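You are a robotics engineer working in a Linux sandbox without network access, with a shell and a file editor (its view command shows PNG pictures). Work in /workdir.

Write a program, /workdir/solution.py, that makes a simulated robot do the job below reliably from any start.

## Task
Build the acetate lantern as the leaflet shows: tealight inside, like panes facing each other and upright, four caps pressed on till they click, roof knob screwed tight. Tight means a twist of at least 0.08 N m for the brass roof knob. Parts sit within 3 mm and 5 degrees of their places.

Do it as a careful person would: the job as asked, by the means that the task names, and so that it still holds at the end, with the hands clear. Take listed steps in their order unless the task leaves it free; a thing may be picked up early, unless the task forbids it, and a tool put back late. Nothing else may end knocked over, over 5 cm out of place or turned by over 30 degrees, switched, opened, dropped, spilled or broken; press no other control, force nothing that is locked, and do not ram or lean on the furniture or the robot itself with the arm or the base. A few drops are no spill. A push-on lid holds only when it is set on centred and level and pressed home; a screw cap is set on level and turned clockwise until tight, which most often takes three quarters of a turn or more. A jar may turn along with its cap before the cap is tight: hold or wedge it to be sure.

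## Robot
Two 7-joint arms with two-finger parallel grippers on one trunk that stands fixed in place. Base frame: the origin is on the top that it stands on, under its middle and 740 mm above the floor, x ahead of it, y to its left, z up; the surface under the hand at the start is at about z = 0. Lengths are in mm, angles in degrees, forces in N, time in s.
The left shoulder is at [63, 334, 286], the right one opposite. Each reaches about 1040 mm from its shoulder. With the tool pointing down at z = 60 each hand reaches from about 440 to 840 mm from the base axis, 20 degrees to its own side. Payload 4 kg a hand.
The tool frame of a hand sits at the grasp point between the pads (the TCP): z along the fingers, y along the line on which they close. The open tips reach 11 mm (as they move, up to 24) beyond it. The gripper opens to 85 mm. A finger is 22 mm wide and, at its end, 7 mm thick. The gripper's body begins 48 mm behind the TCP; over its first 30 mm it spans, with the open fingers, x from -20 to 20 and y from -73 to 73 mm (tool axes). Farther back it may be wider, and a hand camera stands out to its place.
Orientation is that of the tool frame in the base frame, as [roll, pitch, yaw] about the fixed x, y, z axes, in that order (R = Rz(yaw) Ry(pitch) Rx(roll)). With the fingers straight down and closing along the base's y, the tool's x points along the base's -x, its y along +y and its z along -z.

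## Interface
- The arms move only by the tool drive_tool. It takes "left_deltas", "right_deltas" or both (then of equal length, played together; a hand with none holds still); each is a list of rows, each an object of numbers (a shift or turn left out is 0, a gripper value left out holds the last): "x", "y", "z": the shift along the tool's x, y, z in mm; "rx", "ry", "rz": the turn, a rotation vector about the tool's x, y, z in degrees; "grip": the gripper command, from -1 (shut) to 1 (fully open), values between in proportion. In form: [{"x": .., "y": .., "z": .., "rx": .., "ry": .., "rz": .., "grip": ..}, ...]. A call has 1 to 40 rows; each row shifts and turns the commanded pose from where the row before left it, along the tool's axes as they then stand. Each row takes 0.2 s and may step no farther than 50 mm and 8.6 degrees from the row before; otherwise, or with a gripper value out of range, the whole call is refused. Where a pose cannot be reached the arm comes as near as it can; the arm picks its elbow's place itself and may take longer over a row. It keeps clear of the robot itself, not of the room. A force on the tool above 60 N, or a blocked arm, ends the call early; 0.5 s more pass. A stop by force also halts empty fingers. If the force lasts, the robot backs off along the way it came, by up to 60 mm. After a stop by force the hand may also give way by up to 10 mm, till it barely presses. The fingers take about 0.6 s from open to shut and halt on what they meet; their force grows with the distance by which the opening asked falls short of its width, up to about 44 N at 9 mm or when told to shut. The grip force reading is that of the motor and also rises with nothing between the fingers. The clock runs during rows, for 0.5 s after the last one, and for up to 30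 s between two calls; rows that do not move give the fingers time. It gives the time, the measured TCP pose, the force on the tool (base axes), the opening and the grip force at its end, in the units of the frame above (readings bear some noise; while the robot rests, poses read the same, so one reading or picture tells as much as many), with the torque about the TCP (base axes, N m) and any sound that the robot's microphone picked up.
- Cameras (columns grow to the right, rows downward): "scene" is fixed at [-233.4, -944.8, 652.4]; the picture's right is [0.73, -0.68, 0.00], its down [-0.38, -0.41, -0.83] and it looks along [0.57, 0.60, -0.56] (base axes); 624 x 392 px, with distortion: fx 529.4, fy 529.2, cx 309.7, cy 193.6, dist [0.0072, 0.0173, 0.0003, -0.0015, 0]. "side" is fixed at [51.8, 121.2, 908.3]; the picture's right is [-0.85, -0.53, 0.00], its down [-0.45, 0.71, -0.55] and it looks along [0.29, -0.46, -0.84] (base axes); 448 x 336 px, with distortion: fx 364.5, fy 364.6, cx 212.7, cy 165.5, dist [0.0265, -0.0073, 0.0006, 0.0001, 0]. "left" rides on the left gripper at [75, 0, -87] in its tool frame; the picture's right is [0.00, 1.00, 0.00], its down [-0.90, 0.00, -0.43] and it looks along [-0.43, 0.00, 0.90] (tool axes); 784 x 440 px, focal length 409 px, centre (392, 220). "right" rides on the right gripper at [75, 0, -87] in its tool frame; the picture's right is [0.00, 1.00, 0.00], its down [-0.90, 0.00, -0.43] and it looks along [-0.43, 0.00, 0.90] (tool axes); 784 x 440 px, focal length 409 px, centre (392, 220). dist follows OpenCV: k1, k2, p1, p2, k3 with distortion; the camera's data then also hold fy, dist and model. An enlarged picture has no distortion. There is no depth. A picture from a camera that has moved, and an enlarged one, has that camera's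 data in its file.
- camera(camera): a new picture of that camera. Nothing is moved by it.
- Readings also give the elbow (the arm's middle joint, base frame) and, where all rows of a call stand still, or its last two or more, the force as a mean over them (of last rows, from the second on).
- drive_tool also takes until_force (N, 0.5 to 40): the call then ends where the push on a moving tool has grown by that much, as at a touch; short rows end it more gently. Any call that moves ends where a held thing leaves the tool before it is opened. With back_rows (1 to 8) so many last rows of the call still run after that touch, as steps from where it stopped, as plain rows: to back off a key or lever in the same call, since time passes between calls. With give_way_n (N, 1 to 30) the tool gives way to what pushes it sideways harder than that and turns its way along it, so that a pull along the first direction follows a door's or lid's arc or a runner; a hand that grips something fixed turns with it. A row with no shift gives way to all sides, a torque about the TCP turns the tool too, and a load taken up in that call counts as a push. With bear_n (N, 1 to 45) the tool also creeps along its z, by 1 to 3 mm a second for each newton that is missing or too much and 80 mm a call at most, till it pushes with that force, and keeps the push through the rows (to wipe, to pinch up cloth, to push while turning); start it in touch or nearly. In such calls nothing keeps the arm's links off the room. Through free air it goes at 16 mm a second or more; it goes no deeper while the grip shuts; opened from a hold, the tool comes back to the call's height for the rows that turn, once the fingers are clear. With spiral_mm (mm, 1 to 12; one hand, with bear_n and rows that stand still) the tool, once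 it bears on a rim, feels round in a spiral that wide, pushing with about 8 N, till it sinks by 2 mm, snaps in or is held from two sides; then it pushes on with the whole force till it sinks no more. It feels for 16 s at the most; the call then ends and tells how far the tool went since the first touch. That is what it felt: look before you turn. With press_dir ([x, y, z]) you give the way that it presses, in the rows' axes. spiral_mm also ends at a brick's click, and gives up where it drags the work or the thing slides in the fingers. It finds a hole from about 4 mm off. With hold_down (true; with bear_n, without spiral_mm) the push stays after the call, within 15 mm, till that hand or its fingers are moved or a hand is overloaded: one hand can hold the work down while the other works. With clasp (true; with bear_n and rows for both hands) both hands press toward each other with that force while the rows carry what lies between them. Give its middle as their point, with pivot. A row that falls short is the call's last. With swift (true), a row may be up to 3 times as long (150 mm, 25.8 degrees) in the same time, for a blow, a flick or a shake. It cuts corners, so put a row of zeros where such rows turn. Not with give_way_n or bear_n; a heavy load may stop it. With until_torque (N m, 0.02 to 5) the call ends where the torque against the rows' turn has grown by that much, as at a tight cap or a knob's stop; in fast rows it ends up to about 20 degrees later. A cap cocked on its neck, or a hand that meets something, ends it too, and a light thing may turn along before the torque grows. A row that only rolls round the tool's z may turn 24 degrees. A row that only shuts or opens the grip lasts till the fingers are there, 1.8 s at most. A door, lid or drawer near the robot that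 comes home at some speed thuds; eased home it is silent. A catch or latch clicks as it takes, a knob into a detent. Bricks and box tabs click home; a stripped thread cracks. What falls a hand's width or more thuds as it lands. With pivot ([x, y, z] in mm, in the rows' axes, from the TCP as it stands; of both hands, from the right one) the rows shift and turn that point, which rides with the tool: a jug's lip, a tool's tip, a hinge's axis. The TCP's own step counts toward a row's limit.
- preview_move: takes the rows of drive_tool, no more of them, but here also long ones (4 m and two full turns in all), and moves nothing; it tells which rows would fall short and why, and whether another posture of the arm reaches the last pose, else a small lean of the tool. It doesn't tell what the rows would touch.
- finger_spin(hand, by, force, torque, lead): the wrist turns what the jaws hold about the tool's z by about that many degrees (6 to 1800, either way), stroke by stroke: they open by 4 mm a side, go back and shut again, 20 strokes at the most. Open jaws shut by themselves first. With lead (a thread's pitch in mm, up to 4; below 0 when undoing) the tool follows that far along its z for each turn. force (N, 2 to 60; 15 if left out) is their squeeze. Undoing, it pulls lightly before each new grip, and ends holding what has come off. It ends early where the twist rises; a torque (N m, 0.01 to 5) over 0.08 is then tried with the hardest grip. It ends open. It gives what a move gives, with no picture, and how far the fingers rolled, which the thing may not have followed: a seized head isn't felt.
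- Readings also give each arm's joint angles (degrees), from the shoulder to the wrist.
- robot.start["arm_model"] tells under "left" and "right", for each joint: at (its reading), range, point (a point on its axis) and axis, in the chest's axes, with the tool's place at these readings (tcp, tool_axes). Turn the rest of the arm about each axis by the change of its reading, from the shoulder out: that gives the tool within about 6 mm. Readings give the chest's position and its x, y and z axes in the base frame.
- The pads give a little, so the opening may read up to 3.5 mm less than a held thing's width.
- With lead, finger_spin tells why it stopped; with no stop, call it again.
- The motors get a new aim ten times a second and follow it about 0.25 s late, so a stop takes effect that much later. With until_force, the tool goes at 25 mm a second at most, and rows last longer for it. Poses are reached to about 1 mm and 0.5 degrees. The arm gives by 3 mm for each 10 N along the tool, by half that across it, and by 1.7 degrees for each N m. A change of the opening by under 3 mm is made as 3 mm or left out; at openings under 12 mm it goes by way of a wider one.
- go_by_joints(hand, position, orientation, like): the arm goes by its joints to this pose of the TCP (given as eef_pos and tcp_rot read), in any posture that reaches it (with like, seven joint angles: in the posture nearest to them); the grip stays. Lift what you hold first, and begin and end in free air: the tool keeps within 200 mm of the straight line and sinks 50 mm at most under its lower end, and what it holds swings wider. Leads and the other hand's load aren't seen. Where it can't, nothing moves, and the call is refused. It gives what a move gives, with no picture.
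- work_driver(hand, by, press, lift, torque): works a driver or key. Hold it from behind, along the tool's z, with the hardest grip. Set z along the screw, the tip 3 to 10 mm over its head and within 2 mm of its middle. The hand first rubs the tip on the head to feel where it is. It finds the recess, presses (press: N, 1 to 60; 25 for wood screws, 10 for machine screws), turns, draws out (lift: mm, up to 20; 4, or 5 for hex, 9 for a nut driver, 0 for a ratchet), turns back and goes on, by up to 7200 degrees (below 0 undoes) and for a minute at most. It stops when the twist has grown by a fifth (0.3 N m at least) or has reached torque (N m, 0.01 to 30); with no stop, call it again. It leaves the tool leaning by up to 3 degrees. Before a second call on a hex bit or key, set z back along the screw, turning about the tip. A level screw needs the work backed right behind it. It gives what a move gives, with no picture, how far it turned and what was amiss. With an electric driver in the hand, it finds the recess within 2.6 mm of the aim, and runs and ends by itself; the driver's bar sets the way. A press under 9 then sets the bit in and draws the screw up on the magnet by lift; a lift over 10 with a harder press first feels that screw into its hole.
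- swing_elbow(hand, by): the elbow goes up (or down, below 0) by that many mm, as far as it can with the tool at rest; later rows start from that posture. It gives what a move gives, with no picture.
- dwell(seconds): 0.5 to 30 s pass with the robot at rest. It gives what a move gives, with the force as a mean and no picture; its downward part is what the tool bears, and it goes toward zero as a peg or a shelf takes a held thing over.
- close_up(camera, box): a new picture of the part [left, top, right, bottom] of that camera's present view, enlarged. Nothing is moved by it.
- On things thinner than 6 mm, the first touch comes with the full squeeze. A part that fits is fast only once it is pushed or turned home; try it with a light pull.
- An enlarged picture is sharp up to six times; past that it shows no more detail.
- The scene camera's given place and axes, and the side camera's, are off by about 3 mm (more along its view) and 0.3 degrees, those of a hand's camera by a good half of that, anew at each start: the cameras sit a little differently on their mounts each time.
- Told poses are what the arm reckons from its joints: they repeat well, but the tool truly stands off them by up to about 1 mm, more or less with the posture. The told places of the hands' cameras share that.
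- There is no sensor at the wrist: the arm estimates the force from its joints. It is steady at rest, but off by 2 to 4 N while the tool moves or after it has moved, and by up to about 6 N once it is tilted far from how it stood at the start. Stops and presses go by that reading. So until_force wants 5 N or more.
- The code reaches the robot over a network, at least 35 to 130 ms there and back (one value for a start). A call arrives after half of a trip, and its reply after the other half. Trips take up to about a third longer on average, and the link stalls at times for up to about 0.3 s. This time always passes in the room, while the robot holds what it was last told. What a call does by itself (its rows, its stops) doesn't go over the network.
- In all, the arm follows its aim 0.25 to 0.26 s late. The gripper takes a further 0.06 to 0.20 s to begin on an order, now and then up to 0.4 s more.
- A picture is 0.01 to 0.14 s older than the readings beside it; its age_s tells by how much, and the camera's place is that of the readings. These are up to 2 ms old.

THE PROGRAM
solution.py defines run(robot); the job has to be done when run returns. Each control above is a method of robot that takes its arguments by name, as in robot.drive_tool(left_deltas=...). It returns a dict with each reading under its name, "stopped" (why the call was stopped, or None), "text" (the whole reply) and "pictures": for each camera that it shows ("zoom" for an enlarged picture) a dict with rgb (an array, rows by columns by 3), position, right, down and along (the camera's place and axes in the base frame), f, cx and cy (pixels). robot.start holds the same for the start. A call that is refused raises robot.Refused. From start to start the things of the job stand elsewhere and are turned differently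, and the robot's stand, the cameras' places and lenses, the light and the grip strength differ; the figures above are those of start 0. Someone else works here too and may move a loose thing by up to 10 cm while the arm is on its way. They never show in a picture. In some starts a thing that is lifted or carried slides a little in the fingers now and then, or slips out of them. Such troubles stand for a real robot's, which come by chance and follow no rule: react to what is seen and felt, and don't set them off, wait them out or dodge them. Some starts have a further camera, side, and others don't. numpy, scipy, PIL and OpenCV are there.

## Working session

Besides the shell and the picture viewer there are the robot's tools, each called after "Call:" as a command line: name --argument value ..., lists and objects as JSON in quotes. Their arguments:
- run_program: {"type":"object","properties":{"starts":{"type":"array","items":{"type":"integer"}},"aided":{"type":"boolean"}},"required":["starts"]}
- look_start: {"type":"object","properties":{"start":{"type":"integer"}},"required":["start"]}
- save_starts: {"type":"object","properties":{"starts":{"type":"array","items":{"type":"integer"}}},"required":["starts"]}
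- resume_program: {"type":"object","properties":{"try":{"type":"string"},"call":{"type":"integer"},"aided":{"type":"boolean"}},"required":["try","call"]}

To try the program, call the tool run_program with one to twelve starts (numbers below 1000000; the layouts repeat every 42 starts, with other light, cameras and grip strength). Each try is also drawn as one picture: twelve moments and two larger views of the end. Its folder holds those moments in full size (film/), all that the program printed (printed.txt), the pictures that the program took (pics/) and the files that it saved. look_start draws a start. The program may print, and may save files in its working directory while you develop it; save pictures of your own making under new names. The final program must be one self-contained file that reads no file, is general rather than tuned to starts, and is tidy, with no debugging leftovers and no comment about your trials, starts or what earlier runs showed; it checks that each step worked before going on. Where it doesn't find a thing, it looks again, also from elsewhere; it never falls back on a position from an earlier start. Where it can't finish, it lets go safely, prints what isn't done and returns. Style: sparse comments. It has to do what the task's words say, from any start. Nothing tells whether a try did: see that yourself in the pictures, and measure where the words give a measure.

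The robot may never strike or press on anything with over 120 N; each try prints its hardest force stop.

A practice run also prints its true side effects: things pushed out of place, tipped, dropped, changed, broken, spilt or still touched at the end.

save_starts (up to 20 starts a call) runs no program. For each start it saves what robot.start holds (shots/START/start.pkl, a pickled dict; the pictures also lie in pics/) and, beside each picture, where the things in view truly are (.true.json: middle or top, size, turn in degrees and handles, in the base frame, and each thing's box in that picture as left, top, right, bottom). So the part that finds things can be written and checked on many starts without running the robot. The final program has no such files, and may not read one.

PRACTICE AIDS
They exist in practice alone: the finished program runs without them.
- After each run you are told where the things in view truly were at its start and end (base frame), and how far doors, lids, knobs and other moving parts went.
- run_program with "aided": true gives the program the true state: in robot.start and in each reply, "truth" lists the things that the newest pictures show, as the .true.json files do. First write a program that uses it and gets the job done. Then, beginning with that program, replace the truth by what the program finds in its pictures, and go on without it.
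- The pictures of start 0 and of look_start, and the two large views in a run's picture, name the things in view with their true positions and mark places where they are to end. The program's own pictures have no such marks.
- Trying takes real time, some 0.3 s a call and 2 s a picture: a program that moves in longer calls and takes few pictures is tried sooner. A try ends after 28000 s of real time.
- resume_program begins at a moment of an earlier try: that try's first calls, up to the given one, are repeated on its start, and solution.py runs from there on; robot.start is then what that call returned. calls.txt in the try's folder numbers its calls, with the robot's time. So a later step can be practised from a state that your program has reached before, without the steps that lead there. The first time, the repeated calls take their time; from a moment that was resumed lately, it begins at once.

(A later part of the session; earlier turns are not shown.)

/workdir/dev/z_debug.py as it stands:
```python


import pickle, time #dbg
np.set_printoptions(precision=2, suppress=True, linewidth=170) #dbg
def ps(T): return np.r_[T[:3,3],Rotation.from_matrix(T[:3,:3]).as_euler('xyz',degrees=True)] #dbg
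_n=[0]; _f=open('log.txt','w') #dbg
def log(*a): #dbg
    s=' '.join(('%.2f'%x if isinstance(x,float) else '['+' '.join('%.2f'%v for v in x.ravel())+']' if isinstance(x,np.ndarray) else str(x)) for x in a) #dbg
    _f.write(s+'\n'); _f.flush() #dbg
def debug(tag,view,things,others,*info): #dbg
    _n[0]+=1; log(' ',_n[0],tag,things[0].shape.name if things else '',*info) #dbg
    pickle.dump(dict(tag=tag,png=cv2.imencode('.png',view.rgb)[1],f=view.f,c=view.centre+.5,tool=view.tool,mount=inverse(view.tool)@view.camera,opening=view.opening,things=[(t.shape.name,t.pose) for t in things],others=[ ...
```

```bash
cd /workdir && ls && ls dev runs && wc -l dev/*.py && cat mk.sh
```

```text
dev
mk.sh
mont.py
pics
plot_layouts.py
runs
shots
show.py
solution.py
start0
truth_tab.py
dev:
a_geom.py
b_shapes.py
base0.py
base1.py
c_vision.py
d_arm.py
dbg.py
dims.py
f_plan.py
g_job.py
sim.py
t0.py
t1.py
t10.py
t11.py
t2.py
t3.py
t4.py
t5.py
t6.py
t7.py
t8.py
t9.py
y_stub.py
z_debug.py

runs:
004_start0
005_start0
006_start0
007_start1
008_start1
009_start1
010_start1
011_start0
011_start1
011_start2
011_start3
012_start1
013_start1
013_start9
014_start1
014_start9
015_start9
016_start9
017_start9
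018_start9
019_start9
020_start9
021_start1
021_start15
021_start16
   98 dev/a_geom.py
  190 dev/b_shapes.py
   28 dev/base0.py
   33 dev/base1.py
  151 dev/c_vision.py
  159 dev/d_arm.py
   21 dev/dbg.py
   39 dev/dims.py
   84 dev/f_plan.py
  263 dev/g_job.py
   10 dev/sim.py
   26 dev/t0.py
   14 dev/t1.py
   17 dev/t10.py
   24 dev/t11.py
    8 dev/t2.py
   15 dev/t3.py
    8 dev/t4.py
   17 dev/t5.py
    9 dev/t6.py
   11 dev/t7.py
   30 dev/t8.py
   15 dev/t9.py
   18 dev/y_stub.py
   12 dev/z_debug.py
 1300 total
cd /workdir; cat dev/a_geom.py dev/b_shapes.py dev/c_vision.py $(ls dev/c2_*.py 2>/dev/null) dev/d_arm.py dev/f_plan.py dev/g_job.py dev/z_debug.py "$@" > solution.py; cd /tmp && python3 -c "exec(open('/workdir/solution.py').read())"
```

```bash
cd /workdir && cat dev/a_geom.py dev/b_shapes.py
```

```text
"""Builds the acetate lantern: tealight, posts, panes, top frame, caps, roof and knob.

Lengths are in mm and angles in degrees; poses are 4 x 4 matrices in the base frame.
"""
import collections
import functools
import itertools

import cv2
import numpy as np
from scipy.spatial.transform import Rotation

UP = np.array([0.0, 0.0, 1.0])


class Trouble(Exception):
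    """A step went wrong; it may be tried again."""


# ---------------------------------------------------------------- geometry

def rigid(shift=(0, 0, 0), turn=(0, 0, 0)):
    pose = np.eye(4)
    pose[:3, :3] = Rotation.from_rotvec(turn, degrees=True).as_matrix()
    pose[:3, 3] = shift
    return pose


def upright(x, y, z=0.0, yaw=0.0):
    return rigid((x, y, z), (0, 0, yaw))


def tool_pose(point, yaw, lean=0.0):
    """Fingers down, the camera towards yaw; a positive lean lowers the camera's side."""
    return upright(*point, yaw) @ rigid(turn=(0, lean, 0)) @ rigid(turn=(180, 0, 0))


def levelled(pose, z=None):
    return upright(*pose[:2, 3], pose[2, 3] if z is None else z, yaw_of(pose))


def raised(pose, by):
    return shifted(pose, UP * by)


def at_height(pose, z):
    return raised(pose, z - pose[2, 3])


def shifted(pose, by):
    return rigid(by) @ pose


def inverse(pose):
    return np.linalg.inv(pose)


def carry(pose, points):
    return np.asarray(points, float) @ pose[:3, :3].T + pose[:3, 3]


def turn_of(pose):
    return Rotation.from_matrix(pose[:3, :3]).as_rotvec(degrees=True)


def yaw_of(pose):
    return np.degrees(np.arctan2(pose[1, 0], pose[0, 0]))


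def lean_of(pose):
    return -np.degrees(np.arcsin(pose[2, 0]))


def tilt_of(pose):
    return np.degrees(np.arccos(min(1.0, abs(pose[2, 2]))))


def wrap(angle, period=360.0):
    return (angle + period / 2) % period - period / 2


def norm(vector):
    return np.linalg.norm(vector, axis=-1)


def apart(a, b):
    """Level distance between two poses."""
    return norm(a[:2, 3] - b[:2, 3])


def blend(a, b, share):
    return shifted(a @ rigid(turn=turn_of(inverse(a) @ b) * share), (b - a)[:3, 3] * share)


def between(a, b, step=45.0, turn=8.0):
    """Evenly spaced poses that lead from a to b."""
    count = max(1, int(np.ceil(max(norm((b - a)[:3, 3]) / step, norm(turn_of(inverse(a) @ b)) / turn))))
    return [blend(a, b, i / count) for i in range(1, count + 1)]


# ---------------------------------------------------------------- shapes

class Solid:
    """A convex body, given as a stack of polygons."""

    def __init__(self, rings):
        rings = np.array(rings, float)
        levels, sides = rings.shape[:2]
        ahead = np.roll(rings, -1, axis=1)
        walls = np.cross(ahead[:-1] - rings[:-1], rings[1:] - rings[:-1]).reshape(-1, 3)
        self.normals = np.vstack([walls / norm(walls)[:, None], -UP, UP])
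        self.offsets = (self.normals * np.vstack([rings[:-1].reshape(-1, 3), rings[0, 0], rings[-1, 0]])).sum(1)
        wall = np.arange(len(walls)).reshape(levels - 1, sides)
        below = np.vstack([np.full(sides, len(walls)), wall])
        above = np.vstack([wall, np.full(sides, len(walls) + 1)])
        self.edges = np.vstack([np.stack([rings, ahead], 2).reshape(-1, 2, 3),
                                np.stack([rings[:-1], rings[1:]], 2).reshape(-1, 2, 3)])
        self.faces = np.c_[np.r_[below.ravel(), wall.ravel()], np.r_[above.ravel(), np.roll(wall, 1, 1).ravel()]]
        self.sharp = (self.normals[self.faces[:, 0]] * self.normals[self.faces[:, 1]]).sum(1) < 0.5
        self.corners = rings.reshape(-1, 3)

    def outline(self, eye):
        facing = (self.normals @ eye > self.offsets)[self.faces]
        return self.edges[(facing[:, 0] != facing[:, 1]) | (self.sharp & facing[:, 0])]

    def distance(self, points):
        return (points @ self.normals.T - self.offsets).max(-1)

    def hides(self, points, eye, margin):
        near = points @ self.normals.T - self.offsets - margin
        far = self.normals @ eye - self.offsets - margin
        cut = near / np.where(near == far, 1e-9, near - far)
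        enter = np.where(near > 0, np.where(far > 0, 2.0, cut), 0.0).max(1)
        leave = np.where((near <= 0) & (far > 0), cut, 1.0).min(1)
        return enter < leave

    def skin(self, spacing):
        """Points along the edges."""
        points = np.vstack([np.linspace(a, b, int(norm(b - a) / spacing) + 2) for a, b in self.edges])
        return points[np.unique(np.round(points * 2 / spacing), axis=0, return_index=True)[1]]


def rectangle(xs, ys, z):
    (x0, x1), (y0, y1) = sorted(xs), sorted(ys)
    return [(x0, y0, z), (x1, y0, z), (x1, y1, z), (x0, y1, z)]


def square(half, z, x=0.0, y=0.0):
    return rectangle((x - half, x + half), (y - half, y + half), z)


def circle(radius, z, x=0.0, y=0.0, sides=24):
    angles = np.linspace(0, 2 * np.pi, sides, endpoint=False)
    return np.c_[x + radius * np.cos(angles), y + radius * np.sin(angles), np.full(sides, z)]


def box(xs, ys, zs):
    return Solid([rectangle(xs, ys, z) for z in sorted(zs)])


def prism(*profile):
    return Solid([square(half, z) for half, z in profile])


def turned(*profile, sides=24):
    return Solid([circle(radius, z, sides=sides) for radius, z in profile])


def loop(polygon):
    polygon = np.array(polygon, float)
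    return np.stack([polygon, np.roll(polygon, -1, 0)], 1)


def quarters(points):
    return [carry(upright(0, 0, 0, yaw), points) for yaw in (0, 90, 180, 270)]


class Shape:
    """Solids that fill a part, with the edges by which a camera knows it."""

    def __init__(self, name, solids, marks=(), drawn=None, colour=None, symmetry=None, hold=None):
        self.name, self.solids, self.colour, self.symmetry, self.hold = name, solids, colour, symmetry, hold
        self.drawn = solids if drawn is None else drawn
        self.marks = np.vstack([np.zeros((0, 2, 3)), *marks])
        self.corners = np.vstack([solid.corners for solid in solids])
        self.skin = np.vstack([solid.skin(8.0) for solid in solids])
        self.height = self.corners[:, 2].max()
        self.radius = norm(self.corners[:, :2]).max()

    def outline(self, eye):
        return np.vstack([self.marks] + [solid.outline(eye) for solid in self.drawn])


Hold = collections.namedtuple("Hold", "width opening tips offset", defaults=[0.0])


class Thing:
    def __init__(self, shape, pose):
        self.shape, self.pose = shape, pose

    @property
    def place(self):
        return self.pose[:3, 3]

    def distance(self, points):
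        local = carry(inverse(self.pose), points)
        return np.min([solid.distance(local) for solid in self.shape.solids], axis=0)

    def hides(self, points, eye, margin):
        back = inverse(self.pose)
        local, eye = carry(back, points), carry(back, eye)
        return np.any([solid.hides(local, eye, margin) for solid in self.shape.solids], axis=0)


PITCH = 48.0            # posts and panes stand this far from the lantern's middle
DECK = 25.0             # top of the base
SOCKET = 12.0           # depth of a post's socket
POST_LENGTH = 114.0     # without its pin
EAVES = DECK - SOCKET + POST_LENGTH
CORNERS = np.array(quarters((PITCH, PITCH, 0)))

BASE = Shape("base", [prism((67.8, 5), (67.8, DECK)), turned((22.3, DECK), (22.3, 32.3))],
             [loop(circle(19.8, 32.3))] + [loop(square(9.7, DECK, x, y)) for x, y, _ in CORNERS],
             colour="brown", symmetry=90)
TEALIGHT = Shape("tealight", [turned((18, 0), (19, 1), (19, 18.8), (18, 20)),
                              turned((3.2, 20), (4.6, 24.5), (3.2, 31), (0.7, 36), sides=12)],
                 colour="white", hold=Hold(38, 52, 9.5))
POST = Shape("post", [prism((8.95, 0), (8.95, POST_LENGTH)), turned((3.92, POST_LENGTH), (3.92, 125), sides=16),
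                      turned((2.6, 125), (2.6, 131.5), (1.6, 133), sides=16)],
             quarters([((8.95, y, SOCKET), (8.95, y, POST_LENGTH)) for y in (-1.55, 1.55)]
                      + [((8.95, y, POST_LENGTH), (5, y, POST_LENGTH)) for y in (-1.55, 1.55)]),
             colour="brown", symmetry=90, hold=Hold(18, 32, 90))
PANES = {colour: Shape(colour + " pane", [box((-42.25, 42.25), (-0.95, 0.95), (0, 101))],
                       [loop([(x, y, z) for x, z in ((-31.3, 11), (31.3, 11), (31.3, 90), (-31.3, 90))])
                        for y in (-0.95, 0.95)],
                       colour=colour, symmetry=180, hold=Hold(2, 20, 82)) for colour in ("green", "red")}
FRAME = Shape("top frame", [box((-64, 64), (33, 64), (0, 10)), box((-64, 64), (-64, -33), (0, 10)),
                            box((33, 64), (-64, 64), (0, 10)), box((-64, -33), (-64, 64), (0, 10))],
              [loop(square(33, z)) for z in (0, 10)] + [loop(circle(5, 10, x, y, 12)) for x, y, _ in CORNERS],
              drawn=[prism((64, 0), (64, 10))], colour="brown", symmetry=90, hold=Hold(31, 45, 1.5, 48.5))
CAP = Shape("cap", [turned((8.5, 0.3), (8.5, 10), (7.7, 13), (5.3, 15.6), (2, 17))], colour="gold",
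            hold=Hold(17, 29, 2))
ROOF = Shape("roof", [prism((37, 7), (37, 10), (11, 34)), prism((32, 0), (32, 7)), prism((9.7, 34), (9.7, 49.8)),
                      turned((3, 49.8), (3, 59.8), (2.2, 60.6), sides=12)],
             quarters([((37, 37, 10), (11, 11, 34)), ((37, -37, 10), (37, 37, 10))]),
             colour="copper", symmetry=90, hold=Hold(20, 33, 36))
KNOB = Shape("knob", [turned((12.8, 0.3), (12.8, 16.3), (6.5, 20)),
                      turned((6.5, 20), (7.3, 24), (6.3, 26), (2, 30), sides=16)],
             colour="gold", hold=Hold(25.2, 39, 3))
POST_RACK = Shape("post rack", [box((-91.6, 91.6), (-21.8, 21.8), (0, 21.7))], colour="pine", symmetry=180)
PANE_RACK = Shape("pane rack", [box((-89.8, 89.8), (-50.9, 50.9), (0, 20))], colour="pine", symmetry=180)

# the hand camera in the tool frame: columns are the picture's right, its down and the view
MOUNT = rigid((75.0, 0.0, -86.75)) @ rigid(turn=(0, 0, 90)) @ rigid(turn=(-25.5, 0, 0))
FOCAL, PICTURE = 409.2, np.array([784.0, 440.0])
PAD_EDGES = np.array([((9.07, 43.3, 11), (9.07, 49, 11)), ((7, 42.6, 11.57), (-7, 42.6, 11.57)),
                      ((-10.84, 42.6, 6), (-10.84, 42.6, -24)), ((11, 44.1, 8), (11, 44.1, -25)),
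                      ((11, 49.2, 8), (11, 49.2, -25)), ((11, 45, -25.8), (11, 49, -25.8))])
OPEN_PADS = Shape("pads", [box((-1, 1), (-1, 1), (-90, -88))], [PAD_EDGES, PAD_EDGES * [1, -1, 1]], drawn=[])


def finger_tip(opening):
    """How far the finger tips reach beyond the TCP."""
    return np.sqrt(57.15 ** 2 - (opening / 2 - 5.4) ** 2) - 32.9


@functools.lru_cache(maxsize=None)
def fingers(opening):
    half, tip = opening / 2, finger_tip(opening)
    solids = []
    for side in (-1, 1):
        def span(inner, outer):
            return side * inner, side * outer
        solids += [box((-11, 11), span(half, half + 7), (tip - 38, tip)),
                   box((-9, 9), span(half + 7, half + 13), (tip - 38, tip - 6)),
                   Solid([rectangle((-20, 20), span(4, max(67, half + 31)), -72),
                          rectangle((-19, 19), span(half, half + 33), tip - 45)]),
                   box((-18, 18), span(half, half + 16), (tip - 45, tip - 37))]
    return Shape("fingers", solids)


@functools.lru_cache(maxsize=None)
def hand(opening):
    return Shape("hand", fingers(opening).solids + [
        box((-20, 20), (-67, 67), (-88, -66)), box((-20, 20), (-20, 20), (-66, -48)),
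        turned((39, -142), (39, -88), sides=8), turned((48, -340), (48, -142), sides=8),
        box((-58, -30), (-16, 16), (-122, -85)), box((68, 104), (-16, 16), (-116, -78)),
        box((40, 83), (-49, 49), (-176, -134))])
```

```bash
cd /workdir && cat dev/c_vision.py dev/d_arm.py
```

```text
# ---------------------------------------------------------------- fitting shapes to pictures

class View:
    """A hand camera's picture, with the tool's pose at that moment."""

    def __init__(self, picture, tool, mount, opening):
        self.rgb = picture["rgb"]
        self.smooth = cv2.GaussianBlur(self.rgb.astype(np.float32), (0, 0), 0.7)
        self.f, self.centre = picture["f"], np.array([picture["cx"], picture["cy"]]) - 0.5
        self.size = np.array(self.rgb.shape[1::-1])
        self.tool, self.opening = tool, opening
        self.fingers = Thing(fingers(round(opening)), tool)
        self.seat(mount)

    def seat(self, mount):
        self.camera = self.tool @ mount
        self.eye = self.camera[:3, 3]

    def depth(self, points):
        return (points - self.eye) @ self.camera[:3, 2]

    def project(self, points):
        local = (np.asarray(points, float) - self.eye) @ self.camera[:3, :3]
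        return self.centre + self.f * local[..., :2] / np.maximum(local[..., 2:], 1e-3)

    def inside(self, pixels, margin=0):
        return ((pixels >= margin) & (pixels <= self.size - 1 - margin)).all(-1)

    def ground(self, pixels, height):
        """Where the rays through pixels meet a level plane."""
        flat = (np.asarray(pixels, float) - self.centre) / self.f
        rays = flat @ self.camera[:3, :2].T + self.camera[:3, 2]
        return self.eye + rays * (height - self.eye[2]) / np.minimum(rays[..., 2:], -1e-3)

    def sample(self, image, pixels):
        return cv2.remap(image, pixels.astype(np.float32), None, cv2.INTER_LINEAR, borderMode=cv2.BORDER_REPLICATE)

    def clear(self, points, others, margin=1.0):
        """Which points are in the picture and behind nothing."""
        seen = self.inside(self.project(points), 3)
        for thing in others:
            if seen.any() and np.ptp(np.clip(self.project(carry(thing.pose, thing.shape.corners)), 0, self.size),
                                     axis=0).all():
                seen[seen] = ~thing.hides(points[seen], self.eye, margin)
        return seen


BLANK = {"rgb": np.zeros((110, 196, 3), np.uint8), "f": FOCAL / 4, "cx": 98, "cy": 55}


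def edge_points(thing, view, others, spacing):
    """Points on the thing's edges that the view should show, and the edges' directions, in the thing's frame."""
    eye = carry(inverse(thing.pose), view.eye)
    edges = thing.shape.outline(eye)
    ends = view.project(carry(thing.pose, edges))
    lengths = np.minimum(norm(ends[:, 1] - ends[:, 0]), 1500) / spacing
    marks = np.arange(0.5, lengths.sum())
    which = np.searchsorted(np.cumsum(lengths), marks)
    share = (np.cumsum(lengths)[which] - marks) / lengths[which]
    along = edges[which, 1] - edges[which, 0]
    points = edges[which, 0] + along * share[:, None]
    world = carry(thing.pose, points)
    seen = view.clear(world, others)
    seen[seen] = ~thing.hides(world[seen], view.eye, -0.05)
    return points[seen], along[seen] / norm(along[seen])[:, None]


def edge_profiles(thing, view, others, frame, span):
    """For each expected edge point: the contrast and the rise in brightness across it, how it moves (px) with
    shifts along and turns about the frame's axes, and how far (px) it may be off."""
    points, along = edge_points(thing, view, others, 5)
    if not len(points):
        return np.zeros((0, 2 * span + 1)), np.zeros((0, 2 * span + 1)), np.zeros((0, 6)), np.zeros(0)
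    points, along = carry(thing.pose, points), along @ thing.pose[:3, :3].T
    pixels = view.project(points)
    tangent = view.project(points + 0.1 * along) - pixels
    tangent /= norm(tangent)[:, None] + 1e-12
    normal = tangent[:, ::-1] * [1, -1]
    axes = frame[:3, :3].T
    moves = list(axes) + [np.cross(np.radians(axis), points - frame[:3, 3]) for axis in axes]
    slopes = np.stack([((view.project(points + 0.01 * move) - pixels) * normal).sum(1) * 100 for move in moves], 1)
    line = pixels[:, None] + normal[:, None] * np.arange(-span - 1, span + 2)[:, None]
    colours = np.mean([view.sample(view.smooth, line + tangent[:, None] * k) for k in (-2, 0, 2)], axis=0)
    light = colours.sum(-1) + 1
    return (norm(colours[:, 2:] - colours[:, :-2]), (light[:, 2:] - light[:, :-2]) / (light[:, 2:] + light[:, :-2]),
            slopes, np.hypot(0.4, 0.12 * view.f / view.depth(points)))


def fit(group, views, doubt, search=None, others=(), pivot=(0, 0, 0), own_fingers=True):
    """Moves a group of things as one until their edges lie on the views' edges; returns the share that was found.

    doubt: how far each of x, y, z and the turns about them may be off, in the first thing's frame and about pivot.
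    search: {index: range} of those that are scanned first.
    """
    doubt, total = np.r_[doubt, 0.7] + 1e-4, np.zeros(7)     # the last is how far bright spreads into dark (px)
    blockers = list(dict.fromkeys([*group, *others]))

    def gather(span):
        parts = [edge_profiles(thing, view, [view.fingers] * own_fingers + [t for t in blockers if t is not thing],
                               group[0].pose @ rigid(pivot), span) for view in views for thing in group]
        return [np.concatenate(arrays) for arrays in zip(*parts)]

    def nudge(change):
        frame = group[0].pose @ rigid(pivot)
        move = frame @ rigid(change[:3], change[3:6]) @ inverse(frame)
        for thing in group:
            thing.pose = move @ thing.pose

    if search:
        slopes = gather(1)[2]
        if len(slopes) < 12:
            return 0.0
        rates = np.percentile(np.abs(slopes), 90, axis=0)
        span = int(min(90, norm(np.array([rates[i] * reach for i, reach in search.items()])) + 3))
        contrast, _, slopes, _ = gather(span)
        axes = [np.linspace(-search[i], search[i], 2 * int(min(15, search[i] * rates[i] / 1.5 + 1)) + 1)
                if i in search else [0.0] for i in range(6)]
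        coarse = max(rates[i] * (axes[i][1] - axes[i][0]) for i in search)
        grid = np.stack(np.meshgrid(*axes), -1).reshape(-1, 6).astype(np.float32)
        merit = cv2.dilate((contrast / (contrast + 12)).astype(np.float32), np.ones((1, int(coarse / 2) * 2 + 1)))
        merit = cv2.GaussianBlur(merit, (5, 1), 1.0)
        scores = np.zeros(len(grid))
        for k in range(0, len(slopes), max(1, len(slopes) // 300)):
            scores += merit[k, np.clip(grid @ slopes[k].astype(np.float32) + span + 0.5, 0, 2 * span).astype(int)]
        total[:6] = grid[np.argmax(scores * (1 - 0.002 * ((grid / doubt[:6]) ** 2).sum(1)))]
        nudge(total)

    share = 0.0
    for width in (3.0, 1.6, 1.0):
        contrast, rise, slopes, error = gather(7)
        if len(slopes) < 12:
            return 0.0
        left, middle, right = contrast[:, :-2], contrast[:, 1:-1], contrast[:, 2:]
        peak = (middle > left) & (middle >= right) & (middle > 5)
        offsets = np.arange(-6, 7) + peak * 0.5 * (left - right) / np.minimum(left - 2 * middle + right, -1e-6)
        strength, rows = peak * middle / (middle + 15), np.arange(len(slopes))
        change = np.zeros(7)
        for _ in range(6):
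            near = strength * np.exp(-0.5 * ((offsets - (slopes @ change[:6])[:, None]) / width) ** 2)
            best, weights = near.argmax(1), near.max(1)
            share = float((weights > 0.15).mean())
            # points along one edge err alike, so together they count for no more than a few dozen
            weights *= min(1, 40 / (weights.sum() + 1e-9)) / error ** 2
            design = np.c_[slopes, rise[rows, best + 1]]
            change = np.linalg.solve(design.T @ (design * weights[:, None]) + np.diag(doubt ** -2),
                                     design.T @ (weights * offsets[rows, best]) - total / doubt ** 2)
        total[:6] += change[:6]
        nudge(change)
    return share


# ---------------------------------------------------------------- arms

class Arm:
    """One arm: its reach, its commanded pose, its moves and its camera."""

    def __init__(self, robot, name):
        self.robot, self.name = robot, name
        model = robot.start["arm_model"][name]
        points = np.array(model["point"]) + robot.start["chest position"]
        self.shoulder = np.array([*points[0][:2], points[1][2]])
        self.upper, self.fore = norm(points[3] - points[1]), norm(points[5] - points[3])
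        self.reach_of_hand = norm(np.array(model["tcp"]) - model["point"][5])
        self.sense = -np.sign(model["axis"][0][2])
        self.outward = np.sign(self.shoulder[1])
        self.read(robot.start)
        self.aim = self.pose
        self.mount = MOUNT
        self.calibrate(robot.start["pictures"][name])
        self.parked, self.held = False, None

    def read(self, reply):
        self.reply = reply
        self.pose = rigid(reply[self.name + "_eef_pos"])
        self.pose[:3, :3] = Rotation.from_euler("xyz", reply[self.name + "_tcp_rot"], degrees=True).as_matrix()
        self.width = reply[self.name + "_width"]
        self.force = np.array(reply[self.name + "_ft_force"])
        return reply

    def calibrate(self, picture):
        """Finds how the camera sits on its mount from the open fingers' edges."""
        pads = Thing(OPEN_PADS, self.pose)
        if fit([pads], [View(picture, self.pose, MOUNT, self.width)], (1.5, 1.5, 2.5, 0.2, 0.2, 0.2), {0: 4, 1: 4, 2: 6},
               pivot=MOUNT[:3, 3], own_fingers=False) > 0.7:
            self.mount = inverse(pads.pose) @ self.pose @ MOUNT

    def look(self, points=None):
        """A picture from the hand's camera, enlarged round the points if any are given."""
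        self.read(self.robot.dwell(seconds=0.5))
        if points is not None:
            local = carry(inverse(self.pose @ self.mount), points)
            pixels = np.clip(PICTURE / 2 + FOCAL * local[:, :2] / np.maximum(local[:, 2:], 1), 0, PICTURE)
            size = PICTURE * max(0.2, ((np.ptp(pixels, axis=0) + 24) / PICTURE).max())
            if size[0] < 0.9 * PICTURE[0]:
                corner = np.clip((pixels.min(0) + pixels.max(0) - size) / 2, 0, PICTURE - size)
                reply = self.robot.close_up(camera=self.name, box=[int(v) for v in (*corner, *(corner + size))])
                return View(reply["pictures"]["zoom"], self.pose, self.mount, self.width)
        return View(self.robot.camera(camera=self.name)["pictures"][self.name], self.pose, self.mount, self.width)

    def posture(self, pose):
        """Joint angles with the elbow straight up, or None beyond the arm's length."""
        wrist = pose[:3, 3] - self.reach_of_hand * pose[:3, 2] - self.shoulder
        span = norm(wrist)
        if not self.upper - self.fore < span < self.upper + self.fore:
            return None
        elbow = np.arccos((span ** 2 - self.upper ** 2 - self.fore ** 2) / (2 * self.upper * self.fore))
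        pitch = np.arccos(wrist[2] / span) - np.arcsin(self.fore * np.sin(elbow) / span)
        heading = np.arctan2(wrist[1], wrist[0])
        m = Rotation.from_euler("ZY", [heading, pitch + elbow]).as_matrix().T @ pose[:3, :3]
        return np.degrees([-heading, pitch, 0, elbow, -np.arctan2(m[1, 2], m[0, 2]),
                           np.arccos(np.clip(m[2, 2], -1, 1)), np.arctan2(-m[2, 1], m[2, 0])])

    def slack(self, pose):
        """Degrees left to the nearest end of a joint's comfortable range; below 0 if out of reach."""
        q = self.posture(pose)
        if q is None:
            return -90.0
        return min(142 - q[3], q[3] - 24, 110 - q[5], q[5] - 14, 152 - abs(q[6]), 135 - abs(q[0]))

    def around(self, heading, radius, height, lean=0.0):
        angle = np.radians(heading)
        return tool_pose((*(self.shoulder[:2] + radius * np.array([np.cos(angle), np.sin(angle)])), height),
                         heading, lean)

    def rows(self, poses, opening=None):
        rows, before = [], self.aim
        for pose in poses:
            step = inverse(before) @ pose
            rows.append(dict(zip(("x", "y", "z", "rx", "ry", "rz"), map(float, [*step[:3, 3], *turn_of(step)]))))
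            before = pose
        if opening is not None:
            rows[0]["grip"] = float(np.clip(opening / 42.5 - 1, -1, 1))
        return rows

    def drive(self, poses, opening=None, **options):
        """Plays the poses as rows; tells why it stopped, or None."""
        self.parked = False
        for first in range(0, len(poses), 40):
            batch = poses[first:first + 40]
            reply = self.read(self.robot.drive_tool(**{self.name + "_deltas": self.rows(batch, opening)}, **options))
            stopped = reply["stopped"]
            if stopped and "row's line" in stopped:
                way = batch[-1][:3, 3] - self.aim[:3, 3]
                way /= norm(way) + 1e-9
                self.aim = shifted(batch[-1], way * (way @ (self.pose[:3, 3] - batch[-1][:3, 3])))
            elif stopped:
                log("STOP", stopped) #dbg
                self.aim = self.pose
            else:
                self.aim = batch[-1]
            if stopped and "left the tool" in stopped:
                raise Trouble(f"a part slipped out of the {self.name} hand")
            if stopped:
                return stopped
        return None

    def follow(self, poses, opening=None):
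        """Moves through free air. Rows add up small errors, so the aim is then drawn towards the measured pose."""
        far = norm((poses[-1] - self.aim)[:3, 3]) > 120
        stopped = self.drive(poses, opening)
        miss = norm((self.pose - self.aim)[:3, 3])
        if miss > 3: log("MISS", self.name, ps(inverse(self.aim) @ self.pose), np.array(self.reply[self.name + "_joint angles"])) #dbg
        self.aim = blend(self.aim, self.pose, 0.8 if far else 0.45)
        if stopped or miss > 8:
            raise Trouble(f"the {self.name} arm did not get there: {stopped or 'out of reach'}")

    def move(self, pose, opening=None, step=45.0):
        self.follow(between(self.aim, pose, step), opening)

    def feel(self, pose, force, step=5.0):
        """Moves until it touches something; tells whether it did."""
        return self.drive(between(self.aim, pose, step), until_force=force) is not None

    def ease(self):
        """Takes back the push that is left after a touch."""
        if self.pose[2, 3] > self.aim[2, 3] + 0.8:
            self.drive(between(self.aim, at_height(self.aim, self.pose[2, 3] - 0.4)))

    def grip(self, opening):
        self.drive([self.aim], opening)
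        return self.width

    def jump(self, pose):
        """Goes to a pose by the joints and so takes up the elbow-up posture."""
        like = self.posture(pose) * [self.sense, 1, 1, 1, self.sense, 1, self.sense]
        angles = Rotation.from_matrix(pose[:3, :3]).as_euler("xyz", degrees=True)
        self.read(self.robot.go_by_joints(hand=self.name, position=pose[:3, 3].tolist(),
                                          orientation=angles.tolist(), like=like.tolist()))
        self.aim = self.pose

    def arc(self, start, end):
        """Poses that swing round the shoulder from start to end without passing the wrist's stop."""
        def polar(pose):
            offset = pose[:2, 3] - self.shoulder[:2]
            heading = np.degrees(np.arctan2(offset[1], offset[0]))
            roll = (self.posture(pose) if self.posture(pose) is not None else np.zeros(7))[6]
            twist = wrap(heading - yaw_of(pose) - roll) + roll
            return np.array([heading, norm(offset), pose[2, 3], twist, lean_of(pose)])

        def place(heading, radius, height, twist, lean):
            return tool_pose(self.around(heading, radius, height)[:3, 3], heading - twist, lean)

        a, b = polar(start), polar(end)
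        for count in range(1, 99):
            poses = [start] + [place(*(a + (b - a) * i / count)) for i in range(1, count)] + [end]
            if abs(b[3] - a[3]) < 30 * count and all(len(between(p, q)) == 1 for p, q in zip(poses, poses[1:])):
                return poses[1:]
        raise Trouble("no way round the shoulder")
```

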